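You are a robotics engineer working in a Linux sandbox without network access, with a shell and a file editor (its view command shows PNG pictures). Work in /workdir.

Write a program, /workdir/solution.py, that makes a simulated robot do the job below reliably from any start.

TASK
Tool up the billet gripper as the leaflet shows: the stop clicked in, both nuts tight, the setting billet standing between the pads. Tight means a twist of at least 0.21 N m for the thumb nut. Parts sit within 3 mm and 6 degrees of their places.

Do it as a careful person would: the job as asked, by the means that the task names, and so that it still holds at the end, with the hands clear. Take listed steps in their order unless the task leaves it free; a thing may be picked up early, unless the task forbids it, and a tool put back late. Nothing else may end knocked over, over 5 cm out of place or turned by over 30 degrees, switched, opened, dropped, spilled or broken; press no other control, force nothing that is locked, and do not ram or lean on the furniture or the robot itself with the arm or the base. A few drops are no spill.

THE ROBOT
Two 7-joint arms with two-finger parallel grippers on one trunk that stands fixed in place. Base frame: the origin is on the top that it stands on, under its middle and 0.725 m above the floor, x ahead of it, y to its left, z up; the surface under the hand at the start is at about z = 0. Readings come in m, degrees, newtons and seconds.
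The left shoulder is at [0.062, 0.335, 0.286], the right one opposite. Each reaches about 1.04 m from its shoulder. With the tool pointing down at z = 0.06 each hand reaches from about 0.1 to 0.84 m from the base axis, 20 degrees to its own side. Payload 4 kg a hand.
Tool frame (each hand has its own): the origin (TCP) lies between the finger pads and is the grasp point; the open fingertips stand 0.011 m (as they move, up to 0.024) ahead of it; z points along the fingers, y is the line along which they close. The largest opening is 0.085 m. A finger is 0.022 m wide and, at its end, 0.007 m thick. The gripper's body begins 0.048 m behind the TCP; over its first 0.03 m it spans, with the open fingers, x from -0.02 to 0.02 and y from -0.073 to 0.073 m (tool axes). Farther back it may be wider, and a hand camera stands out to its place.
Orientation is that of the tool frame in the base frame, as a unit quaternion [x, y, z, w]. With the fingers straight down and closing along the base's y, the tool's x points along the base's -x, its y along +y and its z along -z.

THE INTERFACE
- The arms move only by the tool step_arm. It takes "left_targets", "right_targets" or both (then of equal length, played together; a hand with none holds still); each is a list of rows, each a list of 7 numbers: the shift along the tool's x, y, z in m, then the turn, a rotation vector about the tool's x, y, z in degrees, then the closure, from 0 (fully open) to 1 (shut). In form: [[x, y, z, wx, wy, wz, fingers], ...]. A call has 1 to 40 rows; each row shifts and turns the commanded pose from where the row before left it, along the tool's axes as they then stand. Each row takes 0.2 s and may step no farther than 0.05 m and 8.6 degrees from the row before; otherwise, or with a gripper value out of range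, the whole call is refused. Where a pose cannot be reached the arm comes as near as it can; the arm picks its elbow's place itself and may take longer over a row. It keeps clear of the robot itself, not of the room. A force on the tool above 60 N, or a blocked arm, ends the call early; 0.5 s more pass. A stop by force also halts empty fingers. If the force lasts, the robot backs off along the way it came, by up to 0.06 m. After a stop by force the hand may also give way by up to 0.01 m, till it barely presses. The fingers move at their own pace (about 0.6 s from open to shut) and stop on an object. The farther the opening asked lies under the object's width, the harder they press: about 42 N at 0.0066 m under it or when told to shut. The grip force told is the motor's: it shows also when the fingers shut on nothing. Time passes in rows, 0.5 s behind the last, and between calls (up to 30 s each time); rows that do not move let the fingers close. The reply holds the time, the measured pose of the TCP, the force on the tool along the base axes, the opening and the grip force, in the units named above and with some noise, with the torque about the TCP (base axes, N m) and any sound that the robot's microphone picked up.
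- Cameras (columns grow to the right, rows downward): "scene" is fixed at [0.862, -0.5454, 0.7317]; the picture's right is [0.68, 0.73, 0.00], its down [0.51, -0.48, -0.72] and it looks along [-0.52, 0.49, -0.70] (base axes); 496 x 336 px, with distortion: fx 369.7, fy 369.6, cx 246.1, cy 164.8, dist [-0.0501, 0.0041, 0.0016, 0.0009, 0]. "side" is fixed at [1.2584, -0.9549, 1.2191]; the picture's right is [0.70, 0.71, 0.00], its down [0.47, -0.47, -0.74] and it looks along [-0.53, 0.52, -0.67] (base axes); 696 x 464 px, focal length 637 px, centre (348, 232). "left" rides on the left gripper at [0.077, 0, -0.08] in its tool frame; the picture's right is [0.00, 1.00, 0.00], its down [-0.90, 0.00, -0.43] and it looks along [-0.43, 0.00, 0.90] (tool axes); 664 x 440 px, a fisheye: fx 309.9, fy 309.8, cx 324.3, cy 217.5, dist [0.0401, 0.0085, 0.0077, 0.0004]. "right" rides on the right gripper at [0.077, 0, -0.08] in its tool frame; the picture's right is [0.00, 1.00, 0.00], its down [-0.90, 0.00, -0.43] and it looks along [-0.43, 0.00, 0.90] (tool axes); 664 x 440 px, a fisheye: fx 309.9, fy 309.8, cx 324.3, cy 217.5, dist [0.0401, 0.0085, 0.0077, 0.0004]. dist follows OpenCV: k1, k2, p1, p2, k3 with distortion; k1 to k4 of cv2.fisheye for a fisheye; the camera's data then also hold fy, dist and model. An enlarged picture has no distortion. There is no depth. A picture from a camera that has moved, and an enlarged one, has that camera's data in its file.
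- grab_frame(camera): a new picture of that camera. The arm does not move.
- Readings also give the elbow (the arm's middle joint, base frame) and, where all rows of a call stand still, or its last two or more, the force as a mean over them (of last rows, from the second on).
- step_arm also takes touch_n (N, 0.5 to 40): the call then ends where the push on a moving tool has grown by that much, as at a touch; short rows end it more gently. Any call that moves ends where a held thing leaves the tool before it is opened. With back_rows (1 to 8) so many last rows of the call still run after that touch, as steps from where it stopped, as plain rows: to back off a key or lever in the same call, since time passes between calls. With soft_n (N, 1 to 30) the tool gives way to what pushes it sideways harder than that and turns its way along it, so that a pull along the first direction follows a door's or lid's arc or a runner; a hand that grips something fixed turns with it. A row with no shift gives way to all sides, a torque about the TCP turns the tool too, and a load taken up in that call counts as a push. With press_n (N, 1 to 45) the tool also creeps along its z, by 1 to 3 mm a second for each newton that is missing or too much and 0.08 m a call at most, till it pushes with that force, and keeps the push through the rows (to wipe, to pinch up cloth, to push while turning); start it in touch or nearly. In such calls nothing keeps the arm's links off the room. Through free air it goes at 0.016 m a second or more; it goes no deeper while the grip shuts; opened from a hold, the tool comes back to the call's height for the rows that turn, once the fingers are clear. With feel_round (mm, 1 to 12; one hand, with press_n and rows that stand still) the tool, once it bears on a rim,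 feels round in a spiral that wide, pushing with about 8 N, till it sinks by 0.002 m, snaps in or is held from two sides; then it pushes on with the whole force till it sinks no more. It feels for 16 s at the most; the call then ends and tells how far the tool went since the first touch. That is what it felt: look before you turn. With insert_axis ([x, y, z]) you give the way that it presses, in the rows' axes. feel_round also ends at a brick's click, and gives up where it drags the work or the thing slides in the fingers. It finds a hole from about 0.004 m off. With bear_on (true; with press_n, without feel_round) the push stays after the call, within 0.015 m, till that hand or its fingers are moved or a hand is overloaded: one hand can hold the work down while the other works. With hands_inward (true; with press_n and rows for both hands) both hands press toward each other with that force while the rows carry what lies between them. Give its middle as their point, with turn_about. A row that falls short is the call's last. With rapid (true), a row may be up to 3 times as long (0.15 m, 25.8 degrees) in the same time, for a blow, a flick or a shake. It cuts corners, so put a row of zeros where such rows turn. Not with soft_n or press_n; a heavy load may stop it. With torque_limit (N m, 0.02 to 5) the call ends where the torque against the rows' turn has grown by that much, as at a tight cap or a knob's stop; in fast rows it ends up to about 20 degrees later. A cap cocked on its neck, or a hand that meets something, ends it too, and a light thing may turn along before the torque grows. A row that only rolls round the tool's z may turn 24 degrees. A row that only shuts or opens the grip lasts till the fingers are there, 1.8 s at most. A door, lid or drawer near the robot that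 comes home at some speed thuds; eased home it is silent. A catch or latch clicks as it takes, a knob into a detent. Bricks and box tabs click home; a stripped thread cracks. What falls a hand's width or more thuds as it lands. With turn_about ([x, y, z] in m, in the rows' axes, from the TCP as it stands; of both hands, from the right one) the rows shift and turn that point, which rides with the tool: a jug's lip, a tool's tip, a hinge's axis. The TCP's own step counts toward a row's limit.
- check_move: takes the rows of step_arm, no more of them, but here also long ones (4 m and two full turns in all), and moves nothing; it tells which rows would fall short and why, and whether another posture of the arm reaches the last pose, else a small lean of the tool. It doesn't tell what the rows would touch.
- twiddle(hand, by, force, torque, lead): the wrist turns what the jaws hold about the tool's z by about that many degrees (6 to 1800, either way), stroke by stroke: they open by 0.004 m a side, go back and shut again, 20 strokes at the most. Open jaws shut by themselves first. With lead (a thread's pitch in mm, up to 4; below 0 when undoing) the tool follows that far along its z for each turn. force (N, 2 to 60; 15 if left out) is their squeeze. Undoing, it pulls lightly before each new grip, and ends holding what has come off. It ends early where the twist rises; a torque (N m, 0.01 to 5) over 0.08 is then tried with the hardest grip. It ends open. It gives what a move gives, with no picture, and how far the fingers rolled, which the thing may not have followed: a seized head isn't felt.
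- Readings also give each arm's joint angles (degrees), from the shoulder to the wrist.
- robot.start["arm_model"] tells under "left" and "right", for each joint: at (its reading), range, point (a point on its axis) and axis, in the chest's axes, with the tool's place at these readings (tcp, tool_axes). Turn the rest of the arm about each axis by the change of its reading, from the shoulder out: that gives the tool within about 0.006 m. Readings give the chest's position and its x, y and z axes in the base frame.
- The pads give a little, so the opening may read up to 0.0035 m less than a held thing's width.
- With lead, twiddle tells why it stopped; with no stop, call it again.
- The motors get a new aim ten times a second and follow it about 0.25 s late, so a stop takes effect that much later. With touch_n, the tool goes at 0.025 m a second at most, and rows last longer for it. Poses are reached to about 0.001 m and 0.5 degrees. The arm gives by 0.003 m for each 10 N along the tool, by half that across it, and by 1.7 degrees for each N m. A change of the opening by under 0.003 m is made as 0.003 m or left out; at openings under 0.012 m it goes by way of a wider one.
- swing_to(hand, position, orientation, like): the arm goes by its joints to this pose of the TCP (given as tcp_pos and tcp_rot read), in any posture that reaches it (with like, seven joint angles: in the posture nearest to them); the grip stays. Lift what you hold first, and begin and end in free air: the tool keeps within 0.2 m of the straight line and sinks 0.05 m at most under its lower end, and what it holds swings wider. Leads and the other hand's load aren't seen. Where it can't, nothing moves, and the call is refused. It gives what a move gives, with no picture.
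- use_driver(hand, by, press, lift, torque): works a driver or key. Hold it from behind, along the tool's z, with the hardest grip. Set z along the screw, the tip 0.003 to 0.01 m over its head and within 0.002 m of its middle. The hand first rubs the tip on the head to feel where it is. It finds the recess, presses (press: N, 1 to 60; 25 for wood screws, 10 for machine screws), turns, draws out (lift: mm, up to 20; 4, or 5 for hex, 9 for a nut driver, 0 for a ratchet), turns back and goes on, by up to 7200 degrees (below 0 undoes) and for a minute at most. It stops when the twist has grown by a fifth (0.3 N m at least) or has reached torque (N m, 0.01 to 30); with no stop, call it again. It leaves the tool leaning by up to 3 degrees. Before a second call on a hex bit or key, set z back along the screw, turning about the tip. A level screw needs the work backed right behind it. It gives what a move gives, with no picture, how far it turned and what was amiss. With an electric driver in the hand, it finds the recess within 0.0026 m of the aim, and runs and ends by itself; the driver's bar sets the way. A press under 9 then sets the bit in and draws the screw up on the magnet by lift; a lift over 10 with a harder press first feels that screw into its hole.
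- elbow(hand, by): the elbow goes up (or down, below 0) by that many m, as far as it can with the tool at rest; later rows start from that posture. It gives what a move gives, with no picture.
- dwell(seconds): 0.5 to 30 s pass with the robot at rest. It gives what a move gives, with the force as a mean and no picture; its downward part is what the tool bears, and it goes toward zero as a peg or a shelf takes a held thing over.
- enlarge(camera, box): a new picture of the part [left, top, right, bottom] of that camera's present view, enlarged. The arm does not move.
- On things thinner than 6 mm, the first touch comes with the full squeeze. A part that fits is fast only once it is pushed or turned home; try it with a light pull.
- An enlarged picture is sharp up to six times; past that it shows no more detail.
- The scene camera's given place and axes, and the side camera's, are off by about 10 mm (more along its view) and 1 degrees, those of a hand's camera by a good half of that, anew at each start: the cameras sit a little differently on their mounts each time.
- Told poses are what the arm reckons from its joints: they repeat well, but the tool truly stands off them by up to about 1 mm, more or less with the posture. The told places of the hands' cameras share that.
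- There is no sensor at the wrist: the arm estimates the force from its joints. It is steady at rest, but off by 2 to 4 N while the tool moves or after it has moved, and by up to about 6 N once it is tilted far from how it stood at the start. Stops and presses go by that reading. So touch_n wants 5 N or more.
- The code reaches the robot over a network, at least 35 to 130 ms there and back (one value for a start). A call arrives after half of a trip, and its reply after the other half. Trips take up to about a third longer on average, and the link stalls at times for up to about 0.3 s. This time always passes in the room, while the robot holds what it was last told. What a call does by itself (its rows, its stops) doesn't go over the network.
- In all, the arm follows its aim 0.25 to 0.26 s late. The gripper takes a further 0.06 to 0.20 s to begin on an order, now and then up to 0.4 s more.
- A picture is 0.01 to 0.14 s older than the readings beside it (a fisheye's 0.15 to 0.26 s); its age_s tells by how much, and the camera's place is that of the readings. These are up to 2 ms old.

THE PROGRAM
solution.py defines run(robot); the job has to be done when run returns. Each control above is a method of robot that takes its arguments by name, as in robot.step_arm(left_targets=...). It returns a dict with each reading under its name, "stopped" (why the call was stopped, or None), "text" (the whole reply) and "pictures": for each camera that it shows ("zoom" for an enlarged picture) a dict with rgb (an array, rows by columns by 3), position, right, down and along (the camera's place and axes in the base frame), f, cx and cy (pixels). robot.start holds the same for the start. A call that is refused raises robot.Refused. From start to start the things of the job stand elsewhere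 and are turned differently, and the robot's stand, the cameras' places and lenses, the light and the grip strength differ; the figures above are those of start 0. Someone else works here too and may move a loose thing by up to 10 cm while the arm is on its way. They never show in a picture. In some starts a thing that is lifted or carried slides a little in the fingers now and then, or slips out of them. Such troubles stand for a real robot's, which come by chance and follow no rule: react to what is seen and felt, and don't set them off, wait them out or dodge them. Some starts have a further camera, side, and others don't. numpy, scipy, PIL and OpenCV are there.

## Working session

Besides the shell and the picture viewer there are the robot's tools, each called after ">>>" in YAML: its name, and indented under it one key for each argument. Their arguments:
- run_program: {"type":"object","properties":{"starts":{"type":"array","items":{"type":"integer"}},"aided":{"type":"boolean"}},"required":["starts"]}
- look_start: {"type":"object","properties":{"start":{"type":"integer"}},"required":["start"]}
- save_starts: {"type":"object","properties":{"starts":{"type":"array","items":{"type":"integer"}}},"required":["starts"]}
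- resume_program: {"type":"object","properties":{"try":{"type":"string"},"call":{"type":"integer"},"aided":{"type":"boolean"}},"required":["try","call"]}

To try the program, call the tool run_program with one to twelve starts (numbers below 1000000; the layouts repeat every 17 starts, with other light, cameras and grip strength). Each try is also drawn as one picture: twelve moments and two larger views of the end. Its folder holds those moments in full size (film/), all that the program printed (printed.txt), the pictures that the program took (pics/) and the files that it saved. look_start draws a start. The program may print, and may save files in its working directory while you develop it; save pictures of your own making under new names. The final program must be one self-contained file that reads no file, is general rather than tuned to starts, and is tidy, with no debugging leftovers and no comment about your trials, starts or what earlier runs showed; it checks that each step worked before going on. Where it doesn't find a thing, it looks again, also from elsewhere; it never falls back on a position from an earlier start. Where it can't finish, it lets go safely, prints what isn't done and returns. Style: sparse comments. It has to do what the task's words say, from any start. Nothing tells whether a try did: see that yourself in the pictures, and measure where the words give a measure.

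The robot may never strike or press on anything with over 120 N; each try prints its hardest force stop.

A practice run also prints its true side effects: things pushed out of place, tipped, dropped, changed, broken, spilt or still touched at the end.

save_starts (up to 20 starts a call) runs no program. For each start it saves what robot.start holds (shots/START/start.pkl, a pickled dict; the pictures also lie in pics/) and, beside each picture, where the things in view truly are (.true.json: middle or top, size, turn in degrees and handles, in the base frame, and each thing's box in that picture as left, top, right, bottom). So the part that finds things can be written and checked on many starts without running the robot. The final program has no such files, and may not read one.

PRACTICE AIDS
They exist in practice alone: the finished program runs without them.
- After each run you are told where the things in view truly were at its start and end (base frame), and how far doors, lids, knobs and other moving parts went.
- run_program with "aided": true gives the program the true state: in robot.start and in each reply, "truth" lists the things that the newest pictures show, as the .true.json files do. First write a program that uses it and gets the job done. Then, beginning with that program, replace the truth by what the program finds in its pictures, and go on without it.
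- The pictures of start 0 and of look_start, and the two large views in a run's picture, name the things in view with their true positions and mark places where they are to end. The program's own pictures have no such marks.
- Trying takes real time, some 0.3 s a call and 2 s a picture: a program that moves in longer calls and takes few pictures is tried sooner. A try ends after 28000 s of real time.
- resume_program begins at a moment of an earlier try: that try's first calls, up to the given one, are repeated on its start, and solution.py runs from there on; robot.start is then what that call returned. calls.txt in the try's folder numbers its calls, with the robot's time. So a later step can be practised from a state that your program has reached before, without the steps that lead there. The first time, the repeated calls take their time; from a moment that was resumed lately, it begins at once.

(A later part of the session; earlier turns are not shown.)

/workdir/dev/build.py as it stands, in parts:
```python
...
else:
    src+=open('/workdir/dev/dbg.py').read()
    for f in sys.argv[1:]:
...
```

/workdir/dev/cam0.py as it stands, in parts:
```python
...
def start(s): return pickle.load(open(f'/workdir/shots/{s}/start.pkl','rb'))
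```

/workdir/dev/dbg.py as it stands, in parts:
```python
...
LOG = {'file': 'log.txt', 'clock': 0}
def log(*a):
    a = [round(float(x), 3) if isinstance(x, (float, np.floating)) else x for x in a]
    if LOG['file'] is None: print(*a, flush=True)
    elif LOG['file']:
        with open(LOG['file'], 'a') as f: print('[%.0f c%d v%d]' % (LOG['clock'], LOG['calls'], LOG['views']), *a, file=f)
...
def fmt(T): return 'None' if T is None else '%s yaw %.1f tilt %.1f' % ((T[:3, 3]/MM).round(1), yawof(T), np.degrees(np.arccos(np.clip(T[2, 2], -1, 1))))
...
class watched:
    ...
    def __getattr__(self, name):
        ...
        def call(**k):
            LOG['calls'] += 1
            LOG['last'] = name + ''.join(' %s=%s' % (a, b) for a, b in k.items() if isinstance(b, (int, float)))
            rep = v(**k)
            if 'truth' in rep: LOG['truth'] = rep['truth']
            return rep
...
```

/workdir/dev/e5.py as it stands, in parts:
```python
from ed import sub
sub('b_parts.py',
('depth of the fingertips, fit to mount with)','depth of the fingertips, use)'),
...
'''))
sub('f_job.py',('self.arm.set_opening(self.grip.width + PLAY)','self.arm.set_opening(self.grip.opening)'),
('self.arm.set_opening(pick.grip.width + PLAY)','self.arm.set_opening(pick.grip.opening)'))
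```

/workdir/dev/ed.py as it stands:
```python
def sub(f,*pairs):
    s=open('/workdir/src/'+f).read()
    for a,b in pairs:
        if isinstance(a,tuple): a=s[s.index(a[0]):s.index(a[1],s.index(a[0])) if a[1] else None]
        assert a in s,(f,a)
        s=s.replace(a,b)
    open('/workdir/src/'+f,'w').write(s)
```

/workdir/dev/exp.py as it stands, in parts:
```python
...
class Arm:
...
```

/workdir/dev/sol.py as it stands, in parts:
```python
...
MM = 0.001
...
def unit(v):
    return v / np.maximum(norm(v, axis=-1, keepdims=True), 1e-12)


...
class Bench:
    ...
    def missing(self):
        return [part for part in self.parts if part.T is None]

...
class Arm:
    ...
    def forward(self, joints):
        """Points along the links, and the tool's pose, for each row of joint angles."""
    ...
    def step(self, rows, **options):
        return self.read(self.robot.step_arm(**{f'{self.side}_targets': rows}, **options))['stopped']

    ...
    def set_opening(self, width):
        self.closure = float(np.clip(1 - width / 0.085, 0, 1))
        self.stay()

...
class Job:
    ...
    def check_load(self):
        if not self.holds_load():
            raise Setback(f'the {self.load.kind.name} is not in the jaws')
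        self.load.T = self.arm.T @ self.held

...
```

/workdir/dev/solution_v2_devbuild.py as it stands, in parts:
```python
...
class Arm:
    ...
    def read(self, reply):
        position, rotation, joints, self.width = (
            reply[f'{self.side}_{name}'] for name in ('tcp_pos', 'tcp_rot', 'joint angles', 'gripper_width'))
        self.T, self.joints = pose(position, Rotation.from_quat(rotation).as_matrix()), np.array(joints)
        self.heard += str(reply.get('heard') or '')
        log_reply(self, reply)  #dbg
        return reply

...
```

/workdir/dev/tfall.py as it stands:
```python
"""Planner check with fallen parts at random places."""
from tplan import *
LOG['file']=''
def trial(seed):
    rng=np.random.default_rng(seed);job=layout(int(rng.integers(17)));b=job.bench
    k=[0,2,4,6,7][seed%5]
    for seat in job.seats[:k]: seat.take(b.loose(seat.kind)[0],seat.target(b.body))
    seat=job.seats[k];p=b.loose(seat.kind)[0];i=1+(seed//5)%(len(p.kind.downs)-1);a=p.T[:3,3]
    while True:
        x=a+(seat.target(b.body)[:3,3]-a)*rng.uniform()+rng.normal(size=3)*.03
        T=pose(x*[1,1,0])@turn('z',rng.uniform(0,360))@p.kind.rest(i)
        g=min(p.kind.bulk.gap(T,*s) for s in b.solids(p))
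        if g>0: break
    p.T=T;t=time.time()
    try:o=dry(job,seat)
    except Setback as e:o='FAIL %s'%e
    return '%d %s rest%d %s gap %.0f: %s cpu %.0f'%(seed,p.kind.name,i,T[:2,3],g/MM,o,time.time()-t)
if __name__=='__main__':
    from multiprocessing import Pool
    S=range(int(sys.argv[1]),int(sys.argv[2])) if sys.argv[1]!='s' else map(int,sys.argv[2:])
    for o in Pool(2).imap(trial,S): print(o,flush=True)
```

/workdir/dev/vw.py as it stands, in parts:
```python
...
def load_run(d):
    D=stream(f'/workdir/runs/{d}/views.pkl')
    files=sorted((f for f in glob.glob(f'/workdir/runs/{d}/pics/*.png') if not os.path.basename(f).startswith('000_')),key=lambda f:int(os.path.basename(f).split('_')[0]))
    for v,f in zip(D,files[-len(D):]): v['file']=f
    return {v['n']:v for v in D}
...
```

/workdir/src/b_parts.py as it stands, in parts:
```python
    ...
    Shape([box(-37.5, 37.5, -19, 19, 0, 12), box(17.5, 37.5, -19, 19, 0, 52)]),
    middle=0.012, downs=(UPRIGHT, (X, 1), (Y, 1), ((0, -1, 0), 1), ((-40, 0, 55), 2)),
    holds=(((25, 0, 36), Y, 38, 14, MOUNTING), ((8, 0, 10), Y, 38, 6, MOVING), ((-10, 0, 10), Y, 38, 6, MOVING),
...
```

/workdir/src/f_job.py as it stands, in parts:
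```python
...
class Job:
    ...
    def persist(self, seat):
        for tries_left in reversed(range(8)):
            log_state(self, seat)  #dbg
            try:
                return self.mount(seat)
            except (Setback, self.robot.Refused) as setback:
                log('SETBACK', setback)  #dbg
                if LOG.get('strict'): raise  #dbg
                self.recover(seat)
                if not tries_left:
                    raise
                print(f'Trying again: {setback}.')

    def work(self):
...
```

```bash
cd /workdir/dev && python3 - <<'E'
from ed import sub
sub('b_parts.py',("((0, -1, 0), 1), ((-40, 0, 55), 2)),","((0, -1, 0), 1), ((10, 0, 3), 1), ((-40, 0, 55), 2)),"))
E
python3 build.py lib && timeout 575 python3 tfall.py s 36 56 76 96
cat > quick.py <<'E'
Job.tighten = lambda self, seat, height: None
E
cat > drops.py <<'E'
def _force_drops(weights=(.45, .3, .15, .1), chance=1.0):
    S = dict(mode=None, seen=[])
    def drop(job, moving):
        arm, rng = job.arm, S['rng']
        log('FORCED DROP', S['mode'], job.load.kind.name, fmt(arm.T)); S['mode'] = None
        c = 1 - (job.grip.width + 0.008) / 0.085
        if moving:
            arm.step([[0, 0, -0.003, *(rng.normal(size=2) * 2.5).clip(-5, 5).tolist(), 0, 1]] * 4)
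            d = (unit(rng.normal(size=2)) * 0.006).tolist()
            arm.step([[*d, 0, 0, 0, 0, c]] * 3)
        else: arm.set_opening(job.grip.width + 0.008)
        arm.set_opening(0)
        job.check_load()
    insert, swing, measure, bring = Job.insert, Arm.swing, Job.measure_load, Job.bring_load
    def insert2(job, seat):
        rng = S.setdefault('rng', np.random.default_rng(int(job.robot.start['pictures']['right']['rgb'].sum())))
        S['job'] = job
        if seat not in S['seen']:
            S['seen'].append(seat); S['mode'] = rng.choice(['swing', 'beside', 'above', 'entry'], p=weights) if rng.uniform() < chance else None
        insert(job, seat)
    def swing2(arm, T, joints, halvings=3):
        if S['mode'] == 'swing' and np.abs(joints - arm.joints)[:4].max() > 12 or S['mode'] == 'swing' and S['rng'].uniform() < .3:
            q = arm.joints + (joints - arm.joints) * S['rng'].uniform(0.2, 1)
            swing(arm, arm.forward(q)[1][0], q); drop(S['job'], True)
        swing(arm, T, joints, halvings)
    def measure2(job, view):
        if S['mode'] in ('swing', 'beside'): drop(job, False)
        measure(job, view)
    def bring2(job, *a, **k):
        if S['mode'] == 'above': drop(job, False)
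        r = bring(job, *a, **k)
        if S['mode'] == 'entry': drop(job, False)
        return r
    Job.insert, Arm.swing, Job.measure_load, Job.bring_load = insert2, swing2, measure2, bring2
_force_drops()
E
cat >> dbg.py <<'E'
_search = Job.search
def _search2(job):
    lost = job.bench.missing(); _search(job)
    for p in lost: log('FOUND', p.kind.name, fmt(p.T), 'centre', None if p.T is None else p.centre / MM, 'truth', [t['centre'] for t in LOG.get('truth') or [] if t['name'] == p.kind.name])
Job.search = _search2
E
python3 - <<'E'
import json,glob
print(json.load(open(glob.glob('/workdir/shots/1/pics/*right.true.json')[0])))
E
grep -n "truth" exp.py | head -5
```

```text
36 gripper finger rest3 [ 0.48 -0.18] gap 9: 2mm/0>0 18mm/30>60^ 57mm+^  cpu 8
56 gripper finger rest2 [ 0.56 -0.18] gap 9: 10mm/0>0 60mm/30>60+^ 56mm+  cpu 10
76 gripper finger rest1 [ 0.55 -0.01] gap 3: 12mm/0>0 33mm/45>45+ 45mm^  cpu 14
96 gripper finger rest5 [0.3 0. ] gap 8: 7mm/9>9^ 17mm/51>58+^^ 15mm/62>45+^^ 21mm+^  cpu 21
{'time_s': 0.0, 'things': [{'name': 'gripper finger', 'centre': [0.271, -0.254, 0.026], 'size': [0.075, 0.038, 0.052], 'yaw': -12.0, 'tilt': 0, 'foot_top_z': [0.0, 0.052], 'box': [335, -69, 399, 18]}, {'name': 'jaw pad', 'centre': [0.269, -0.083, 0.027], 'size': [0.023, 0.044, 0.054], 'yaw': 101.0, 'tilt': 0, 'foot_top_z': [0.0, 0.054], 'box': [476, -38, 537, 26]}, {'name': 'gripper finger', 'centre': [0.641, -0.279, 0.026], 'size': [0.075, 0.038, 0.052], 'yaw': -13.0, 'tilt': 0, 'foot_top_z': [0.0, 0.052], 'box': [316, 235, 356, 286]}, {'name': 'jaw pad', 'centre': [0.447, -0.188, 0.027], 'size': [0.023, 0.044, 0.054], 'yaw': -106.0, 'tilt': 0, 'foot_top_z': [0.0, 0.054], 'box': [395, 112, 437, 158]}, {'name': 'setting billet', 'centre': [0.664, 0.041, 0.04], 'size':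 [0.033, 0.033, 0.08], 'yaw': 10.0, 'tilt': 0, 'foot_top_z': [0.0, 0.08], 'box': [507, 257, 553, 307]}, {'name': 'thumb nut', 'centre': [0.192, -0.121, 0.009], 'size': [0.029, 0.029, 0.017], 'yaw': 73.0, 'tilt': 0, 'foot_top_z': [0.0, 0.017], 'box': [452, -85, 490, -51]}, {'name': 'thumb nut', 'centre': [0.561, -0.127, 0.009], 'size': [0.029, 0.029, 0.017], 'yaw': 60.0, 'tilt': 0, 'foot_top_z': [0.0, 0.017], 'box': [432, 203, 454, 226]}, {'name': 'end stop', 'centre': [0.22, -0.178, 0.015], 'size': [0.024, 0.024, 0.03], 'yaw': -102.0, 'tilt': 0, 'foot_top_z': [0.0, 0.03], 'box': [412, -73, 445, -42]}, {'name': 'leaflet', 'centre': [0.39, 0.158, 0.133], 'size': [0.42, 0.193, 0.265], 'yaw': -6.0, 'tilt': 0, 'foot_top_z': [0.0, 0.265], 'box': [472, -107, 696, 376]}]}
```

```bash
cd /workdir/dev && python3 - <<'E'
s=open('/workdir/dev/dbg.py').read()
s=s.replace("if 'truth' in rep: LOG['truth'] = rep['truth']","if rep.get('truth'): LOG['truth'] = rep['truth']['things'] if isinstance(rep['truth'], dict) else rep['truth']")
s=s.replace("[t['centre'] for t in LOG.get('truth') or [] if t['name'] == p.kind.name]","[(t.get('centre'), t.get('tilt')) for t in LOG.get('truth') or [] if t.get('name') == p.kind.name]")
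open('/workdir/dev/dbg.py','w').write(s)
from ed import sub
sub('f_job.py',("                print(f'Trying again: {setback}.')\n",""))
E
cd /workdir && python3 dev/build.py dev/quick.py dev/drops.py && (python3 -m pyflakes solution.py 2>/dev/null || python3 -c "import solution")
```

```text
(no output)
```

>>> run_program:
  starts: [39,36,45]
  aided: true

```text
start 39: the program ran to its end; ended at 1770 s after 781 calls; force stops 0; side effects: none; picture: runs/012_start39/film.png
truly, at the start (base frame, m): gripper finger middle [0.25, -0.192, 0.026], turned 162.0 degrees; jaw pad middle [0.533, -0.189, 0.027], turned 24.0 degrees; gripper finger middle [0.825, -0.004, 0.026], turned -94.0 degrees; jaw pad middle [0.637, -0.054, 0.027], turned -4.0 degrees; setting billet middle [0.743, -0.157, 0.04], turned -33.0 degrees; thumb nut middle [0.377, -0.072, 0.009], turned 117.0 degrees; thumb nut middle [0.635, -0.124, 0.009], turned -115.0 degrees; end stop middle [0.179, -0.069, 0.015], turned 65.0 degrees; leaflet middle [0.482, 0.135, 0.133], turned 6.0 degrees
truly, at the end (base frame, m): gripper finger middle [0.437, -0.068, 0.091], turned 177.0 degrees; jaw pad middle [0.475, -0.07, 0.104], turned 176.0 degrees; gripper finger middle [0.563, -0.068, 0.091], turned 3.0 degrees; jaw pad middle [0.525, -0.07, 0.104], turned 3.0 degrees; setting billet middle [0.5, -0.072, 0.113], turned -91.0 degrees; thumb nut middle [0.585, -0.068, 0.093], turned -32.0 degrees; thumb nut middle [0.415, -0.068, 0.093], turned -42.0 degrees; end stop middle [0.5, -0.068, 0.058], turned -3.0 degrees; leaflet middle [0.482, 0.147, 0.133], turned 5.0 degrees
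Stopped: there is no free way for the arm. Not done: setting billet

start 36: the program ran to its end; ended at 1019 s after 525 calls; force stops 0; side effects: none; picture: runs/012_start36/film.png
truly, at the start (base frame, m): gripper finger middle [0.247, -0.101, 0.026], turned -172.0 degrees; jaw pad middle [0.086, 0.114, 0.027], turned 146.0 degrees; gripper finger middle [0.367, -0.208, 0.026], turned -132.0 degrees; jaw pad middle [0.12, -0.039, 0.027], turned 8.0 degrees; setting billet middle [0.215, -0.23, 0.04], turned -94.0 degrees; thumb nut middle [0.262, 0.231, 0.009], turned 10.0 degrees; thumb nut middle [0.158, -0.152, 0.009], turned 146.0 degrees; end stop middle [0.342, 0.272, 0.015], turned 23.0 degrees; leaflet middle [0.547, 0.081, 0.133], turned -69.0 degrees; red scrap tray middle [0.268, -0.5, 0.015], turned -90.0 degrees; leaflet middle [0.559, -0.75, 0.133], turned -90.0 degrees; clamp flange middle [0.238, -0.8, 0.08], turned -90.0 degrees
truly, at the end (base frame, m): gripper finger middle [0.232, -0.013, 0.091], turned -91.0 degrees; jaw pad middle [0.232, 0.075, 0.104], turned 91.0 degrees; gripper finger middle [0.232, 0.113, 0.091], turned 90.0 degrees; jaw pad middle [0.233, 0.025, 0.104], turned -90.0 degrees; setting billet middle [0.232, 0.049, 0.113], turned 180.0 degrees; thumb nut middle [0.232, 0.135, 0.093], turned -91.0 degrees; thumb nut middle [0.232, -0.035, 0.093], turned 34.0 degrees; end stop middle [0.232, 0.05, 0.058], turned 176.0 degrees; leaflet middle [0.547, 0.081, 0.133], turned -69.0 degrees
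The gripper is tooled up.

start 45: the program ran to its end; ended at 1661 s after 715 calls; force stops 0; side effects: gripper nut was dropped, not set down; gripper pad was dropped, not set down; gripper nut was dropped, not set down; picture: runs/012_start45/film.png
truly, at the start (base frame, m): gripper finger middle [0.269, 0.044, 0.026], turned 9.0 degrees; jaw pad middle [0.342, 0.026, 0.027], turned 174.0 degrees; gripper finger middle [0.434, 0.037, 0.026], turned -82.0 degrees; jaw pad middle [0.588, 0.043, 0.027], turned 166.0 degrees; setting billet middle [0.829, -0.032, 0.04], turned 0.0 degrees; thumb nut middle [0.338, -0.164, 0.009], turned 110.0 degrees; thumb nut middle [0.747, -0.114, 0.009], turned 76.0 degrees; end stop middle [0.235, -0.184, 0.015], turned 118.0 degrees; leaflet middle [0.616, 0.245, 0.133], turned 6.0 degrees
truly, at the end (base frame, m): gripper finger middle [0.563, -0.068, 0.091], turned -2.0 degrees; jaw pad middle [0.475, -0.066, 0.104], turned -178.0 degrees; gripper finger middle [0.437, -0.068, 0.091], turned -178.0 degrees; jaw pad middle [0.526, -0.066, 0.104], turned -1.0 degrees; setting billet middle [0.501, -0.065, 0.113], turned 0.0 degrees; thumb nut middle [0.415, -0.068, 0.093], turned 79.0 degrees; thumb nut middle [0.585, -0.068, 0.093], turned -9.0 degrees; end stop middle [0.5, -0.068, 0.058], turned 90.0 degrees; leaflet middle [0.616, 0.245, 0.133], turned 6.0 degrees
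Stopped: no setting billet can be gripped. Not done: setting billet
```

```bash
cd /workdir; cat > dev/brief.sh <<'E'
grep -E "${2:-SETBACK|FORCED|FOUND|pick |gone|other|no view|refused}" /workdir/runs/$1/log.txt | sed -E 's/ +/ /g; s/gripper //; s/setting //; s/\[[-0-9. ]*\] put/put/; s/ put None//; s/stopped \(right hand\): //; s/; the commanded.*//' | cut -c1-190
E
for s in 39 45; do echo == $s; sh dev/brief.sh 012_start$s; done
```

```text
== 39
[61 c33 v10] pick end stop [178.4 -69.1 39.5] yaw 59.5 tilt 180.0 2.981
[112 c48 v13] FORCED DROP beside end stop [ 524.4 -111.5 129.1] yaw 30.1 tilt 179.9
[114 c50 v13] SETBACK the end stop is not in the jaws
[142 c64 v16] FOUND end stop [ 583.6 -230.6 12. ] yaw -52.6 tilt 90.0 centre [ 590.63 -243.8 11.99] truth [([0.591, -0.243, 0.012], 90)]
[142 c64 v16] pick end stop [ 599.6 -260.7 27.8] yaw -61.9 tilt 135.0 3.812 put [ 670. -255.9 34.1] yaw 90.0 tilt 135.0
[190 c83 v19] pick end stop [ 673.7 -237.4 38.5] yaw -135.0 tilt 165.0 2.3
[214 c90 v21] other [ 670.4 -241.2 -0. ] yaw 45.0 tilt 0.0 [0.71, 0.63, 0.68]
[261 c120 v25] pick finger [ 275.4 -200.5 45.3] yaw -18.1 tilt 165.0 3.446
[291 c136 v28] FORCED DROP beside finger [535.4 -18. 170.3] yaw -180.0 tilt 165.1
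[293 c138 v28] SETBACK the finger is not in the jaws
[314 c152 v31] FOUND finger [425.5 1.9 19.1] yaw -30.4 tilt 90.0 centre [438.63 24.36 19.09] truth [([0.439, 0.024, 0.019], 90), ([0.825, -0.004, 0.026], 0)]
[314 c152 v31] pick finger [821. 23.2 47.3] yaw -3.7 tilt 150.0 3.401 put [ 697.5 -233.8 48.7] yaw -90.0 tilt 150.0
[360 c173 v34] pick finger [ 695.3 -239.2 44.9] yaw 0.0 tilt 180.0 3.877
[411 c200 v39] pick finger [465.4 15.6 41.4] yaw -120.4 tilt 180.0 13.414 put [ 403.1 -231.6 41.3] yaw 60.0 tilt 180.0
[468 c221 v42] pick finger [ 397.5 -242.3 29.7] yaw -120.0 tilt 150.0 5.138 put [ 697.5 -250.7 44.2] yaw 90.0 tilt 120.0
[491 c234 v44] swing refused it found no way there; nothing moved [ -7.1 8.7 3.7 131.8 -48.3 39.6 -70.7] [-16.58 68.51 0. 51.08 -56.15 88.16 123.5 ]
[512 c243 v45] pick finger [ 695.2 -240.1 44.9] yaw 0.0 tilt 180.0 2.401
[534 c256 v47] FORCED DROP swing finger [ 696. -241.2 124.6] yaw 0.1 tilt 180.0
[541 c259 v47] SETBACK the finger is not in the jaws
[569 c273 v50] FOUND finger [ 621.6 -243.8 37.3] yaw 73.8 tilt 90.0 centre [ 647.55 -244.92 37.31] truth [([0.648, -0.244, 0.038], 90), ([0.563, -0.068, 0.091], 0)]
[569 c273 v50] pick finger [ 657.5 -245.3 25.1] yaw -2.4 tilt 180.0 1.862 put [ 440.2 -240. 25.4] yaw 0.0 tilt 180.0
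[607 c292 v53] pick finger [ 444.6 -240.5 27.8] yaw 0.0 tilt 150.0 4.944 put [ 670. -230.2 40.4] yaw 90.0 tilt 120.0
[642 c311 v56] pick finger [ 669.8 -215. 44.9] yaw 90.0 tilt 180.0 3.004
[682 c337 v61] pick thumb nut [ 637.2 -127.6 28. ] yaw -41.3 tilt 165.0 2.34
[704 c350 v63] FORCED DROP swing thumb nut [ 623. -116.2 127.7] yaw -1.6 tilt 166.7
[708 c353 v63] SETBACK the thumb nut is not in the jaws
[739 c370 v67] FOUND thumb nut [ 653.3 -250.4 -6.1] yaw 131.8 tilt 2.0 centre [ 653.37 -250.07 2.37] truth [([0.377, -0.072, 0.009], 0), ([0.654, -0.248, 0.009], 180)]
[739 c370 v67] pick thumb nut [ 657.7 -248.6 22.6] yaw 11.3 tilt 164.0 1.532
[757 c376 v69] other [ 653.7 -249. 17.3] yaw -176.8 tilt 180.0 [0.72, 0.58, 0.78]
[757 c376 v69] pick thumb nut [372.3 -71.8 28.6] yaw 179.1 tilt 165.0 4.839
[814 c405 v74] pick thumb nut [ 657.3 -259.9 27.4] yaw 108.2 tilt 135.0 4.852 put [ 670. -258.6 26.2] yaw -90.0 tilt 135.0
[860 c423 v77] pick thumb nut [ 667.1 -225.9 33.8] yaw 81.5 tilt 146.8 6.096 put [ 671.4 -259.4 21.9] yaw 90.0 tilt 120.0
[897 c443 v80] pick thumb nut [ 672.8 -237.2 28.3] yaw -135.0 tilt 165.0 1.862
[938 c460 v83] FORCED DROP beside thumb nut [385.7 -27.3 154.1] yaw 29.9 tilt 164.9
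[940 c462 v83] SETBACK the thumb nut is not in the jaws
[973 c479 v87] FOUND thumb nut [389.8 -29.3 3.2] yaw 2.0 tilt 28.0 centre [387.82 -25.88 10.74] truth [([0.585, -0.068, 0.093], 0), ([0.388, -0.026, 0.012], 28)]
[973 c479 v87] pick thumb nut [384.4 -22.1 29.6] yaw -75.8 tilt 165.9 6.574
[1034 c515 v94] pick jaw pad [631.9 -54.2 54.2] yaw -4.8 tilt 180.0 3.415
[1061 c531 v97] FORCED DROP above jaw pad [519.6 -67.3 200.4] yaw 0.6 tilt 179.1
[1063 c533 v97] SETBACK the jaw pad is not in the jaws
[1068 c539 v98] pick jaw pad [ 533.4 -189.4 52.6] yaw 23.1 tilt 150.0 3.189
[1093 c556 v101] FORCED DROP beside jaw pad [472.9 -18.4 204.4] yaw -179.8 tilt 150.0
[1096 c558 v101] SETBACK the jaw pad is not in the jaws
[1129 c575 v105] FOUND jaw pad [384.8 17.5 13.1] yaw 156.6 tilt 94.0 centre [411.75 18.33 11.24] truth [([0.412, 0.018, 0.012], 90), ([0.525, -0.067, 0.104], 1)]
[1129 c575 v105] pick jaw pad [412.8 15.3 24.7] yaw -87.4 tilt 166.3 12.157 put [ 451.5 -242.1 25.1] yaw -60.0 tilt 165.0
[1187 c595 v108] pick jaw pad [ 468.4 -230.2 27.1] yaw 30.0 tilt 150.0 2.636 put [ 650. -255.6 48. ] yaw 90.0 tilt 120.0
[1227 c614 v111] pick jaw pad [ 651. -241.6 53.7] yaw -90.0 tilt 165.0 3.018
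[1278 c643 v116] pick billet [ 743.1 -157.7 83.9] yaw 57.3 tilt 180.0 2.406
[1310 c662 v119] FORCED DROP entry billet [498.7 -67.8 224.2] yaw -0.6 tilt 179.4
[1314 c664 v119] SETBACK the billet is not in the jaws
[1346 c682 v124] SETBACK the billet is not seen in its place
[1372 c697 v128] FOUND billet [500. -75. 72.1] yaw -12.2 tilt 2.9 centre [499.95 -76.94 112.02] truth [([0.5, -0.077, 0.113], 3)]
[1372 c697 v128] pick billet [496.2 -78.3 155.9] yaw -13.0 tilt 165.2 8.326
[1464 c733 v137] SETBACK the billet is not seen in its place
[1611 c766 v147] FOUND billet [-136.7 -64.4 16.6] yaw -146.7 tilt 90.0 centre [-114.14 -31.37 16.55] truth [([0.5, -0.072, 0.113], 0)]
[1611 c766 v147] pick billet [-135.1 -62.1 29.1] yaw -124.3 tilt 150.0 8.221 put [ 456.3 -250.8 77.2] yaw 120.0 tilt 120.0
[1621 c767 v147] SETBACK there is no free way for the arm
[1646 c769 v147] pick billet [-135.1 -62.1 29.1] yaw -124.3 tilt 150.0 8.221 put [ 456.3 -250.8 77.2] yaw 120.0 tilt 120.0
[1651 c770 v147] SETBACK there is no free way for the arm
[1676 c772 v147] pick billet [-135.1 -62.1 29.1] yaw -124.3 tilt 150.0 8.221 put [ 456.3 -250.8 77.2] yaw 120.0 tilt 120.0
[1681 c773 v147] SETBACK there is no free way for the arm
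[1708 c775 v147] pick billet [-135.1 -62.1 29.1] yaw -124.3 tilt 150.0 8.221 put [ 456.3 -250.8 77.2] yaw 120.0 tilt 120.0
[1713 c776 v147] SETBACK there is no free way for the arm
[1740 c778 v147] pick billet [-135.1 -62.1 29.1] yaw -124.3 tilt 150.0 8.221 put [ 456.3 -250.8 77.2] yaw 120.0 tilt 120.0
[1745 c779 v147] SETBACK there is no free way for the arm
== 45
[60 c33 v10] pick end stop [ 237.9 -180.2 38.3] yaw 45.3 tilt 165.0 3.026
[109 c50 v13] FORCED DROP entry end stop [504.2 -65.9 103.2] yaw 14.8 tilt 164.8
[111 c52 v13] SETBACK the end stop is not in the jaws
[134 c66 v15] pick finger [241.6 41.1 44.9] yaw 8.7 tilt 165.0 3.455
[158 c82 v18] FORCED DROP beside finger [ 534.3 -117. 170.9] yaw 0.2 tilt 164.9
[161 c84 v18] SETBACK the finger is not in the jaws
[184 c98 v21] FOUND finger [ 623.5 -247.6 -1.2] yaw 156.3 tilt 0.0 centre [ 623.5 -247.59 24.84] truth [([0.623, -0.248, 0.026], 0), ([0.434, 0.037, 0.026], 0)]
[184 c98 v21] pick finger [ 602.7 -238.5 43.4] yaw -23.7 tilt 165.0 3.017
[233 c126 v26] pick finger [430.3 62.6 45.4] yaw 97.8 tilt 180.0 3.532
[263 c144 v29] FORCED DROP entry finger [461.6 -67.8 146.4] yaw 0.2 tilt 179.9
[265 c146 v29] SETBACK the finger is not in the jaws
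[271 c152 v30] pick thumb nut [ 745.2 -109.5 28.4] yaw 119.3 tilt 165.0 1.808
[312 c168 v33] FORCED DROP beside thumb nut [ 613.3 -108.1 153.7] yaw 30.0 tilt 165.1
[314 c170 v33] SETBACK the thumb nut is not in the jaws
[349 c187 v37] FOUND thumb nut [ 632.9 -153. -0.2] yaw -2.1 tilt 0.0 centre [ 632.93 -153.02 8.27] truth [([0.338, -0.164, 0.009], 0), ([0.633, -0.154, 0.009], 0)]
[349 c187 v37] pick thumb nut [ 637.1 -153.2 28.1] yaw -2.1 tilt 165.0 1.511
[398 c214 v42] pick thumb nut [ 338. -162.9 27. ] yaw 23.9 tilt 180.0 2.267
[426 c231 v45] FORCED DROP beside thumb nut [389.4 -24.1 153.3] yaw 30.1 tilt 179.8
[428 c233 v45] SETBACK the thumb nut is not in the jaws
[454 c247 v48] FOUND thumb nut [576.8 110.2 14.5] yaw 99.9 tilt 90.0 centre [578.63 101.89 14.54] truth [([0.578, 0.101, 0.015], 90), ([0.585, -0.068, 0.093], 0)]
[454 c247 v48] pick thumb nut [580. 95.3 30.3] yaw 102.1 tilt 165.0 2.603 put [ 573.4 -234.2 30.4] yaw -120.0 tilt 165.0
[472 c253 v50] other [575.7 110. 14.5] yaw 137.6 tilt 90.0 [0.71, 0.59, 0.68]
[504 c267 v51] pick thumb nut [ 577.3 -228.1 28.8] yaw 60.0 tilt 150.0 2.31 put [ 670. -254.1 21.9] yaw 90.0 tilt 120.0
[523 c273 v53] other [ 573.9 -241.2 14.8] yaw 148.8 tilt 90.0 [0.17, 0.04, 0.25]
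[549 c286 v57] FOUND thumb nut [ 558.4 -240.4 14.7] yaw 84.6 tilt 85.3 centre [ 562.63 -233.08 15.39] truth [([0.563, -0.235, 0.015], 90), ([0.585, -0.068, 0.093], 0)]
[549 c286 v57] pick thumb nut [ 569.2 -222.7 30.5] yaw 61.3 tilt 154.6 2.182 put [ 570. -254.1 21.9] yaw 90.0 tilt 120.0
[594 c293 v59] other [ 558.3 -242.1 15. ] yaw 11.4 tilt 91.3 [0.69, 0.77, 0.32]
[619 c306 v60] pick thumb nut [ 570.6 -239.8 27.3] yaw 15.0 tilt 180.0 2.689
[661 c333 v65] pick jaw pad [593.4 42.8 54.8] yaw 166.3 tilt 180.0 3.332
[694 c348 v68] FORCED DROP beside jaw pad [ 519.9 -117.9 206.2] yaw 0.3 tilt 179.8
[696 c350 v68] SETBACK the jaw pad is not in the jaws
[720 c364 v71] FOUND jaw pad [ 559.2 -211. -0.9] yaw -14.2 tilt 0.0 centre [ 559.21 -211.03 26.11] truth [([0.34, 0.028, 0.027], 0), ([0.559, -0.211, 0.027], 180)]
[720 c364 v71] pick jaw pad [ 551.3 -209. 52.8] yaw -14.2 tilt 165.0 3.269
[771 c398 v78] pick jaw pad [344.1 26.3 54. ] yaw -6.8 tilt 165.0 3.047
[777 c404 v80] other [339.7 28.6 0.1] yaw -174.2 tilt 0.0 [0.21, 0.14, 0.88]
[777 c404 v80] pick jaw pad [341.5 28.8 53.8] yaw 5.8 tilt 165.0 2.888
[802 c421 v83] FORCED DROP entry jaw pad [476.7 -68.6 178.4] yaw -1.2 tilt 164.2
[804 c423 v83] SETBACK the jaw pad is not in the jaws
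[810 c429 v84] pick billet [823.1 -30.9 82.3] yaw 3.8 tilt 150.0 3.449
[838 c447 v87] FORCED DROP above billet [492.9 -67.2 244.5] yaw -0.6 tilt 150.2
[841 c449 v87] SETBACK the billet is not in the jaws
[870 c466 v92] SETBACK the billet is not seen in its place
[975 c493 v100] FOUND billet [501.7 -60.4 72.2] yaw -168.6 tilt 1.6 centre [500.58 -60.42 112.15] truth [([0.5, -0.062, 0.113], 0)]
[975 c493 v100] pick billet [495.7 -61.2 156. ] yaw 11.5 tilt 163.4 8.406
[1075 c532 v109] SETBACK the billet is not seen in its place
[1173 c559 v117] FOUND billet [499.2 -63. 71.8] yaw 90.3 tilt 0.3 centre [498.96 -62.95 111.81] truth [([0.499, -0.064, 0.113], 0)]
[1173 c559 v117] pick billet [495. -62.9 155.7] yaw 0.3 tilt 164.7 9.332
[1250 c588 v123] SETBACK the billet is not right down
[1252 c590 v123] pick billet [495.3 -66.4 160.3] yaw -179.6 tilt 145.9 9.967
[1268 c596 v125] other [498.8 -64.9 76.6] yaw -0.3 tilt 10.0 [0.34, 0.75]
[1268 c596 v125] pick billet [490.9 -63.9 155.4] yaw -179.6 tilt 145.1 11.96
[1286 c610 v128] SETBACK the billet has slid too far in the jaws
[1312 c623 v129] pick billet [230.3 37.1 83.9] yaw 120.0 tilt 165.0 5.139
[1389 c660 v138] SETBACK the billet is not seen in its place
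[1626 c711 v154] FOUND billet [503.1 -59.9 73.7] yaw 0.1 tilt 2.9 centre [502.47 -61.84 113.64] truth [([0.501, -0.065, 0.113], 0)]
[1626 c711 v154] SETBACK no billet can be gripped
[1658 c713 v154] SETBACK no billet can be gripped
```

```bash
cd /workdir && sh dev/brief.sh 012_start36; tail -22 runs/011_start35/log.txt; tail -12 runs/011_start35/moves.txt | cut -c1-170; grep -h "inspect" runs/011_start3[45]/log.txt | cut -c1-120 | grep -v nut
```

```text
[75 c34 v10] pick end stop [342.3 271.4 39.3] yaw 66.0 tilt 180.0 1.617
[111 c44 v12] SETBACK the end stop is not in the jaws
[147 c61 v16] FOUND end stop [370.3 317.9 -0.6] yaw -65.5 tilt 5.1 centre [369.23 318.64 14.36] truth [([0.368, 0.319, 0.015], 0)]
[147 c61 v16] pick end stop [370.3 316.4 38.2] yaw 130.0 tilt 169.8 2.006
[172 c68 v18] other [368. 318.9 -0.2] yaw -0.5 tilt 0.0 [0.48, 0.67, 0.8]
[172 c68 v18] pick end stop [371.1 315.8 38.3] yaw 134.5 tilt 165.0 2.046
[192 c80 v20] FORCED DROP swing end stop [352.2 250.6 110.4] yaw 124.7 tilt 164.5
[196 c83 v20] SETBACK the end stop is not in the jaws
[228 c100 v24] FOUND end stop [288.5 141.5 11.4] yaw -64.0 tilt 94.6 centre [295.9 154.49 10.16] truth [([0.297, 0.156, 0.012], 90)]
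[228 c100 v24] pick end stop [302.2 160.5 26.9] yaw -119.6 tilt 170.5 4.289 put [366.6 -26.1 29.6] yaw 60.0 tilt 180.0
[278 c118 v27] pick end stop [365.4 -35.5 33.6] yaw -128.5 tilt 146.8 4.659 put [ 571.9 -321.8 30.6] yaw 90.0 tilt 120.0
[297 c125 v29] other [370.8 -2.9 11.7] yaw 60.3 tilt 90.0 [0.4, 0.77, 0.86]
[297 c125 v29] pick end stop [358.9 -31.3 33.3] yaw -128.4 tilt 146.8 5.89 put [ 571.9 -321.8 30.6] yaw 90.0 tilt 120.0
[322 c138 v31] swing refused it found no way there; nothing moved [ 25.1 19.5 1.4 128. -66.1 32.5 -90. ] [-27.01 57.68 0. 78.3 -50.75 85.05 141.58]
[345 c147 v32] pick end stop [ 570. -300. 39.1] yaw -15.0 tilt 180.0 3.183
[409 c184 v38] pick finger [ 383. -189.9 45.1] yaw -132.2 tilt 180.0 2.637
[441 c198 v41] FORCED DROP beside finger [281.8 87.9 170.8] yaw 89.9 tilt 179.8
[443 c200 v41] SETBACK the finger is not in the jaws
[470 c214 v44] FOUND finger [324.7 99.5 -1.3] yaw -5.2 tilt 0.0 centre [324.66 99.52 24.74] truth [([0.247, -0.101, 0.026], 0), ([0.325, 0.1, 0.026], 0)]
[470 c214 v44] pick finger [349.6 97.3 43.6] yaw 174.8 tilt 180.0 3.489
[525 c241 v49] pick finger [273.7 -97.3 44.5] yaw 8.2 tilt 165.0 5.123
[544 c254 v51] FORCED DROP swing finger [274.7 -96.3 138.6] yaw 8.1 tilt 165.1
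[548 c257 v51] SETBACK the finger is not in the jaws
[574 c271 v54] FOUND finger [ 227.5 -136.8 -1. ] yaw -23.4 tilt 0.0 centre [ 227.47 -136.82 25.02] truth [([0.228, -0.137, 0.026], 0), ([0.232, 0.112, 0.091], 0)]
[574 c271 v54] pick finger [ 250.4 -146.8 43.9] yaw -23.4 tilt 180.0 2.434
[624 c298 v59] pick thumb nut [261.2 234.9 28.5] yaw -73.2 tilt 165.0 2.26
[664 c312 v61] FORCED DROP swing thumb nut [231.8 213.6 221.3] yaw -7.9 tilt 176.0
[668 c315 v61] SETBACK the thumb nut is not in the jaws
[691 c328 v64] FOUND thumb nut [229.7 204.3 -0.3] yaw -2.2 tilt 0.0 centre [229.71 204.29 8.16] truth [([0.23, 0.204, 0.009], 0), ([0.158, -0.152, 0.009], 0)]
[691 c328 v64] pick thumb nut [231. 208.3 28. ] yaw 72.8 tilt 165.0 2.68
[736 c356 v69] pick thumb nut [ 158.3 -147.9 28.2] yaw 79.3 tilt 165.0 2.857
[766 c372 v72] FORCED DROP above thumb nut [235.2 -38.1 150.5] yaw -45.4 tilt 165.2
[769 c374 v72] SETBACK the thumb nut is not in the jaws
[775 c380 v73] pick jaw pad [114.8 -39.6 54.7] yaw 7.2 tilt 180.0 1.83
[798 c393 v75] FORCED DROP swing jaw pad [247.7 58.2 205. ] yaw 75.3 tilt 179.7
[802 c396 v75] SETBACK the jaw pad is not in the jaws
[836 c414 v80] SETBACK the jaw pad is not seen in its place
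[855 c426 v83] FOUND jaw pad [333.7 114.6 11. ] yaw 14.5 tilt 90.0 centre [306.8 117.44 10.96] truth [([0.086, 0.114, 0.027], 0), ([0.306, 0.117, 0.012], 90)]
[855 c426 v83] pick jaw pad [ 89.5 111. 55.2] yaw 146.6 tilt 180.0 2.851
[902 c454 v88] pick jaw pad [336. 114.3 26.6] yaw 173.9 tilt 150.0 4.042 put [ 457.8 -253.5 55.8] yaw -60.0 tilt 120.0
[946 c475 v91] pick jaw pad [ 452.3 -244.6 54.1] yaw -60.0 tilt 180.0 1.87
[972 c491 v94] FORCED DROP above jaw pad [232.3 28. 202.4] yaw 90.3 tilt 179.4
[974 c493 v94] SETBACK the jaw pad is not in the jaws
[980 c499 v95] pick billet [ 217.9 -230.6 83.8] yaw -4.5 tilt 165.0 2.175
[1010 c516 v98] FORCED DROP entry billet [232.3 46.4 224.4] yaw -89.0 tilt 164.7
[1013 c518 v98] SETBACK the billet is not in the jaws
[892 c301 v55]   mounted jaw pad 0.866 [-0.02  0.24  0.76  0.   -0.   -0.14]
[892 c301 v55] inspect jaw pad [-0.66  0.52  0.49  0.   -0.   -0.01]
[892 c301 v55] === STEP setting billet call 301 view 55
[892 c301 v55] pick setting billet [664.7  38.2  83.6] yaw 100.4 tilt 165.0 1.585 [ 25.  65.  -0.  41. -15.  71.  80.] put None
[893 c302 v55] route [0, 14, 1] 0 [ 23.  61.   0.  36. -15.  80.  79.]
[905 c308 v57] confirm setting billet [663.8  41.4  -0.2] yaw -79.9 tilt 0.0 0.835 [-0.25 -0.54  0.09 -0.   -0.   -0.29]
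[910 c310 v57] at part [ 0.64  1.04 -0.02  0.02 -0.18 -0.01]
[913 c313 v57] route [0, 2, 9, 1] 0 [ 39.   8.  -0. 111.  12.  50. -46.]
[924 c318 v58] load setting billet 0.748 [-0.56 -0.68 -0.92  0.   -0.44 -0.04]
[924 c318 v58] body seen 0.843 [-0.68 -0.01 -0.16  0.01  0.   -0.  ]
[924 c318 v58]   mounted jaw pad 0.951 [ 0.48  0.22  0.37 -0.    0.01  0.02]
[924 c318 v58]   mounted jaw pad 0.945 [ 0.27  0.23  1.15 -0.   -0.    0.11]
[928 c320 v58]   brought [-0.14 -0.03 -0.72] False
[929 c321 v58]   brought [ 0.42 -0.73  0.69] False
[930 c322 v58]   brought [-0.78  0.37 -0.11] False
[931 c323 v58]   brought [0.52 0.37 0.19] False
[940 c324 v58]   brought [0.6  0.12 1.59] False
[941 c326 v59] load setting billet 0.789 [ 0.06  0.42 -0.38 -0.    0.   -0.01]
[941 c326 v59] inserted 0 [ 1.18  0.17  0.57  0.04 -0.12 -0.04]
[944 c330 v60] body seen 0.955 [ 0.21 -0.08 -0.34 -0.    0.   -0.01]
[944 c330 v60]   mounted setting billet 0.931 [ 1.22  0.99 -0.35 -0.    0.   -0.  ]
[944 c330 v60] inspect setting billet [ 1.43  1.82  0.07 -0.01  0.01  0.32]
316 922.8 swing_to r [ 396.3 -116.7  251.4] yaw 0.2 tilt 165.1 F [1.1, -0.3, -8.3] Mz 0.09 w 0.0327 29.2 [ 42.   8.   3. 111.  12.  50. -46.] []
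317 923.9 dwell seconds=0.5 r [ 396.4 -116.7  251.1] yaw 0.3 tilt 165.1 F [1.3, -0.3, -8.3] Mz 0.09 w 0.0327 28.8 [ 42.   8.   3. 111.  12.  50. -46.] []
319 925.9 step_arm r [396.6 -67.1 246.3] yaw 0.3 tilt 164.6 F [-0.4, 0.3, -8.2] Mz 0.09 w 0.0327 28.2 [ 44.  12.  -2. 106.  15.  51. -54.] []
320 927.5 step_arm touch_n=8 r [396.4 -67.4 223.7] yaw 0.3 tilt 164.6 F [1.3, -0.6, -8.2] Mz 0.0 w 0.0327 28.9 [ 44.  14.  -2. 109.  16.  47. -55.] []
321 928.7 step_arm touch_n=6 r [396.8 -68.1 217.6] yaw 0.3 tilt 164.5 F [0.7, 0.5, -8.2] Mz 0.0 w 0.0327 28.6 [ 44.  14.  -2. 110.  16.  46. -56.] []
322 929.7 step_arm touch_n=8 r [395.6 -67.  224.3] yaw 0.3 tilt 164.5 F [0.5, 0.0, -9.2] Mz -0.11 w 0.0327 28.8 [ 44.  14.  -2. 109.  16.  47. -56.] []
323 931.1 step_arm touch_n=6 r [396.9 -67.  217.1] yaw 0.3 tilt 164.5 F [0.7, 0.4, -6.4] Mz 0.07 w 0.0327 29.0 [ 44.  15.  -2. 110.  16.  46. -56.] []
324 939.5 step_arm touch_n=6 r [397.5 -66.9 156.5] yaw 0.2 tilt 164.5 F [0.9, 0.7, -7.2] Mz -0.01 w 0.0327 28.0 [ 45.  20.  -0. 115.  20.  35. -60.] []
325 940.6 dwell seconds=0.5 r [397.6 -66.8 156.6] yaw 0.2 tilt 164.5 F [0.8, 0.7, -7.3] Mz 0.0 w 0.0327 28.8 [ 45.  20.  -0. 115.  20.  35. -60.] []
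327 941.8 step_arm r [397.7 -66.7 156.8] yaw 0.2 tilt 164.5 F [1.0, 0.1, -0.9] Mz -0.07 w 0.0448 0.1 [ 45.  20.  -0. 115.  20.  35. -60.] []
328 943.4 step_arm r [379.1 -66.8 224.4] yaw 0.3 tilt 164.5 F [1.5, 1.1, -2.8] Mz -0.07 w 0.0448 0.0 [ 46.  13.  -2. 111.  16.  47. -58.] []
329 944.5 dwell seconds=0.5 r [379.5 -66.9 224. ] yaw 0.3 tilt 164.6 F [1.1, 1.0, -2.7] Mz -0.06 w 0.0448 0.0 [ 46.  13.  -2. 111.  16.  47. -58.] []
[180 c90 v20] inspect end stop [ 0.04  0.    0.43 -0.    0.    0.  ]
[225 c119 v25] inspect gripper finger [-0.35 -0.27  0.04 -0.   -0.    0.09]
[299 c165 v33] inspect gripper finger [ 0.18  0.37  0.09  0.   -0.01  0.32]
[839 c271 v50] inspect jaw pad [-0.89 -0.24  0.72 -0.01  0.    0.1 ]
[877 c299 v55] inspect jaw pad [ 0.27  1.06 -0.15 -0.03  0.02 -0.01]
[925 c327 v60] inspect setting billet [ 0.34  0.45  0.17 -0.02  0.01 -0.04]
[174 c88 v20] inspect end stop [-0.02 -0.01  0.52 -0.    0.    0.  ]
[217 c115 v25] inspect gripper finger [ 0.36  0.22  0.02  0.01 -0.01  0.01]
[260 c144 v30] inspect gripper finger [-0.39  0.07  0.03  0.   -0.    0.21]
[802 c254 v47] inspect jaw pad [ 1.06  0.94 -0.09 -0.01  0.02  0.32]
[892 c301 v55] inspect jaw pad [-0.66  0.52  0.49  0.   -0.   -0.01]
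[944 c330 v60] inspect setting billet [ 1.43  1.82  0.07 -0.01  0.01  0.32]
```

```bash
cd /workdir/dev && python3 - <<'E'
from vw import *
D=load_run('012_start39');last=None
for n,v in D.items():
    for t in v['truth'] or []:
        if t['name']=='leaflet' and t['centre']!=last: last=t['centre'];print(n,v['call'],last)
E
python3 vw.py 012_start45 4 0.45 88 89 90 91 104 105 106 107 122 123 134 135
```

```text
1 6 [0.482, 0.135, 0.133]
29 146 [0.483, 0.136, 0.133]
42 217 [0.482, 0.137, 0.133]
102 566 [0.482, 0.147, 0.133]
```

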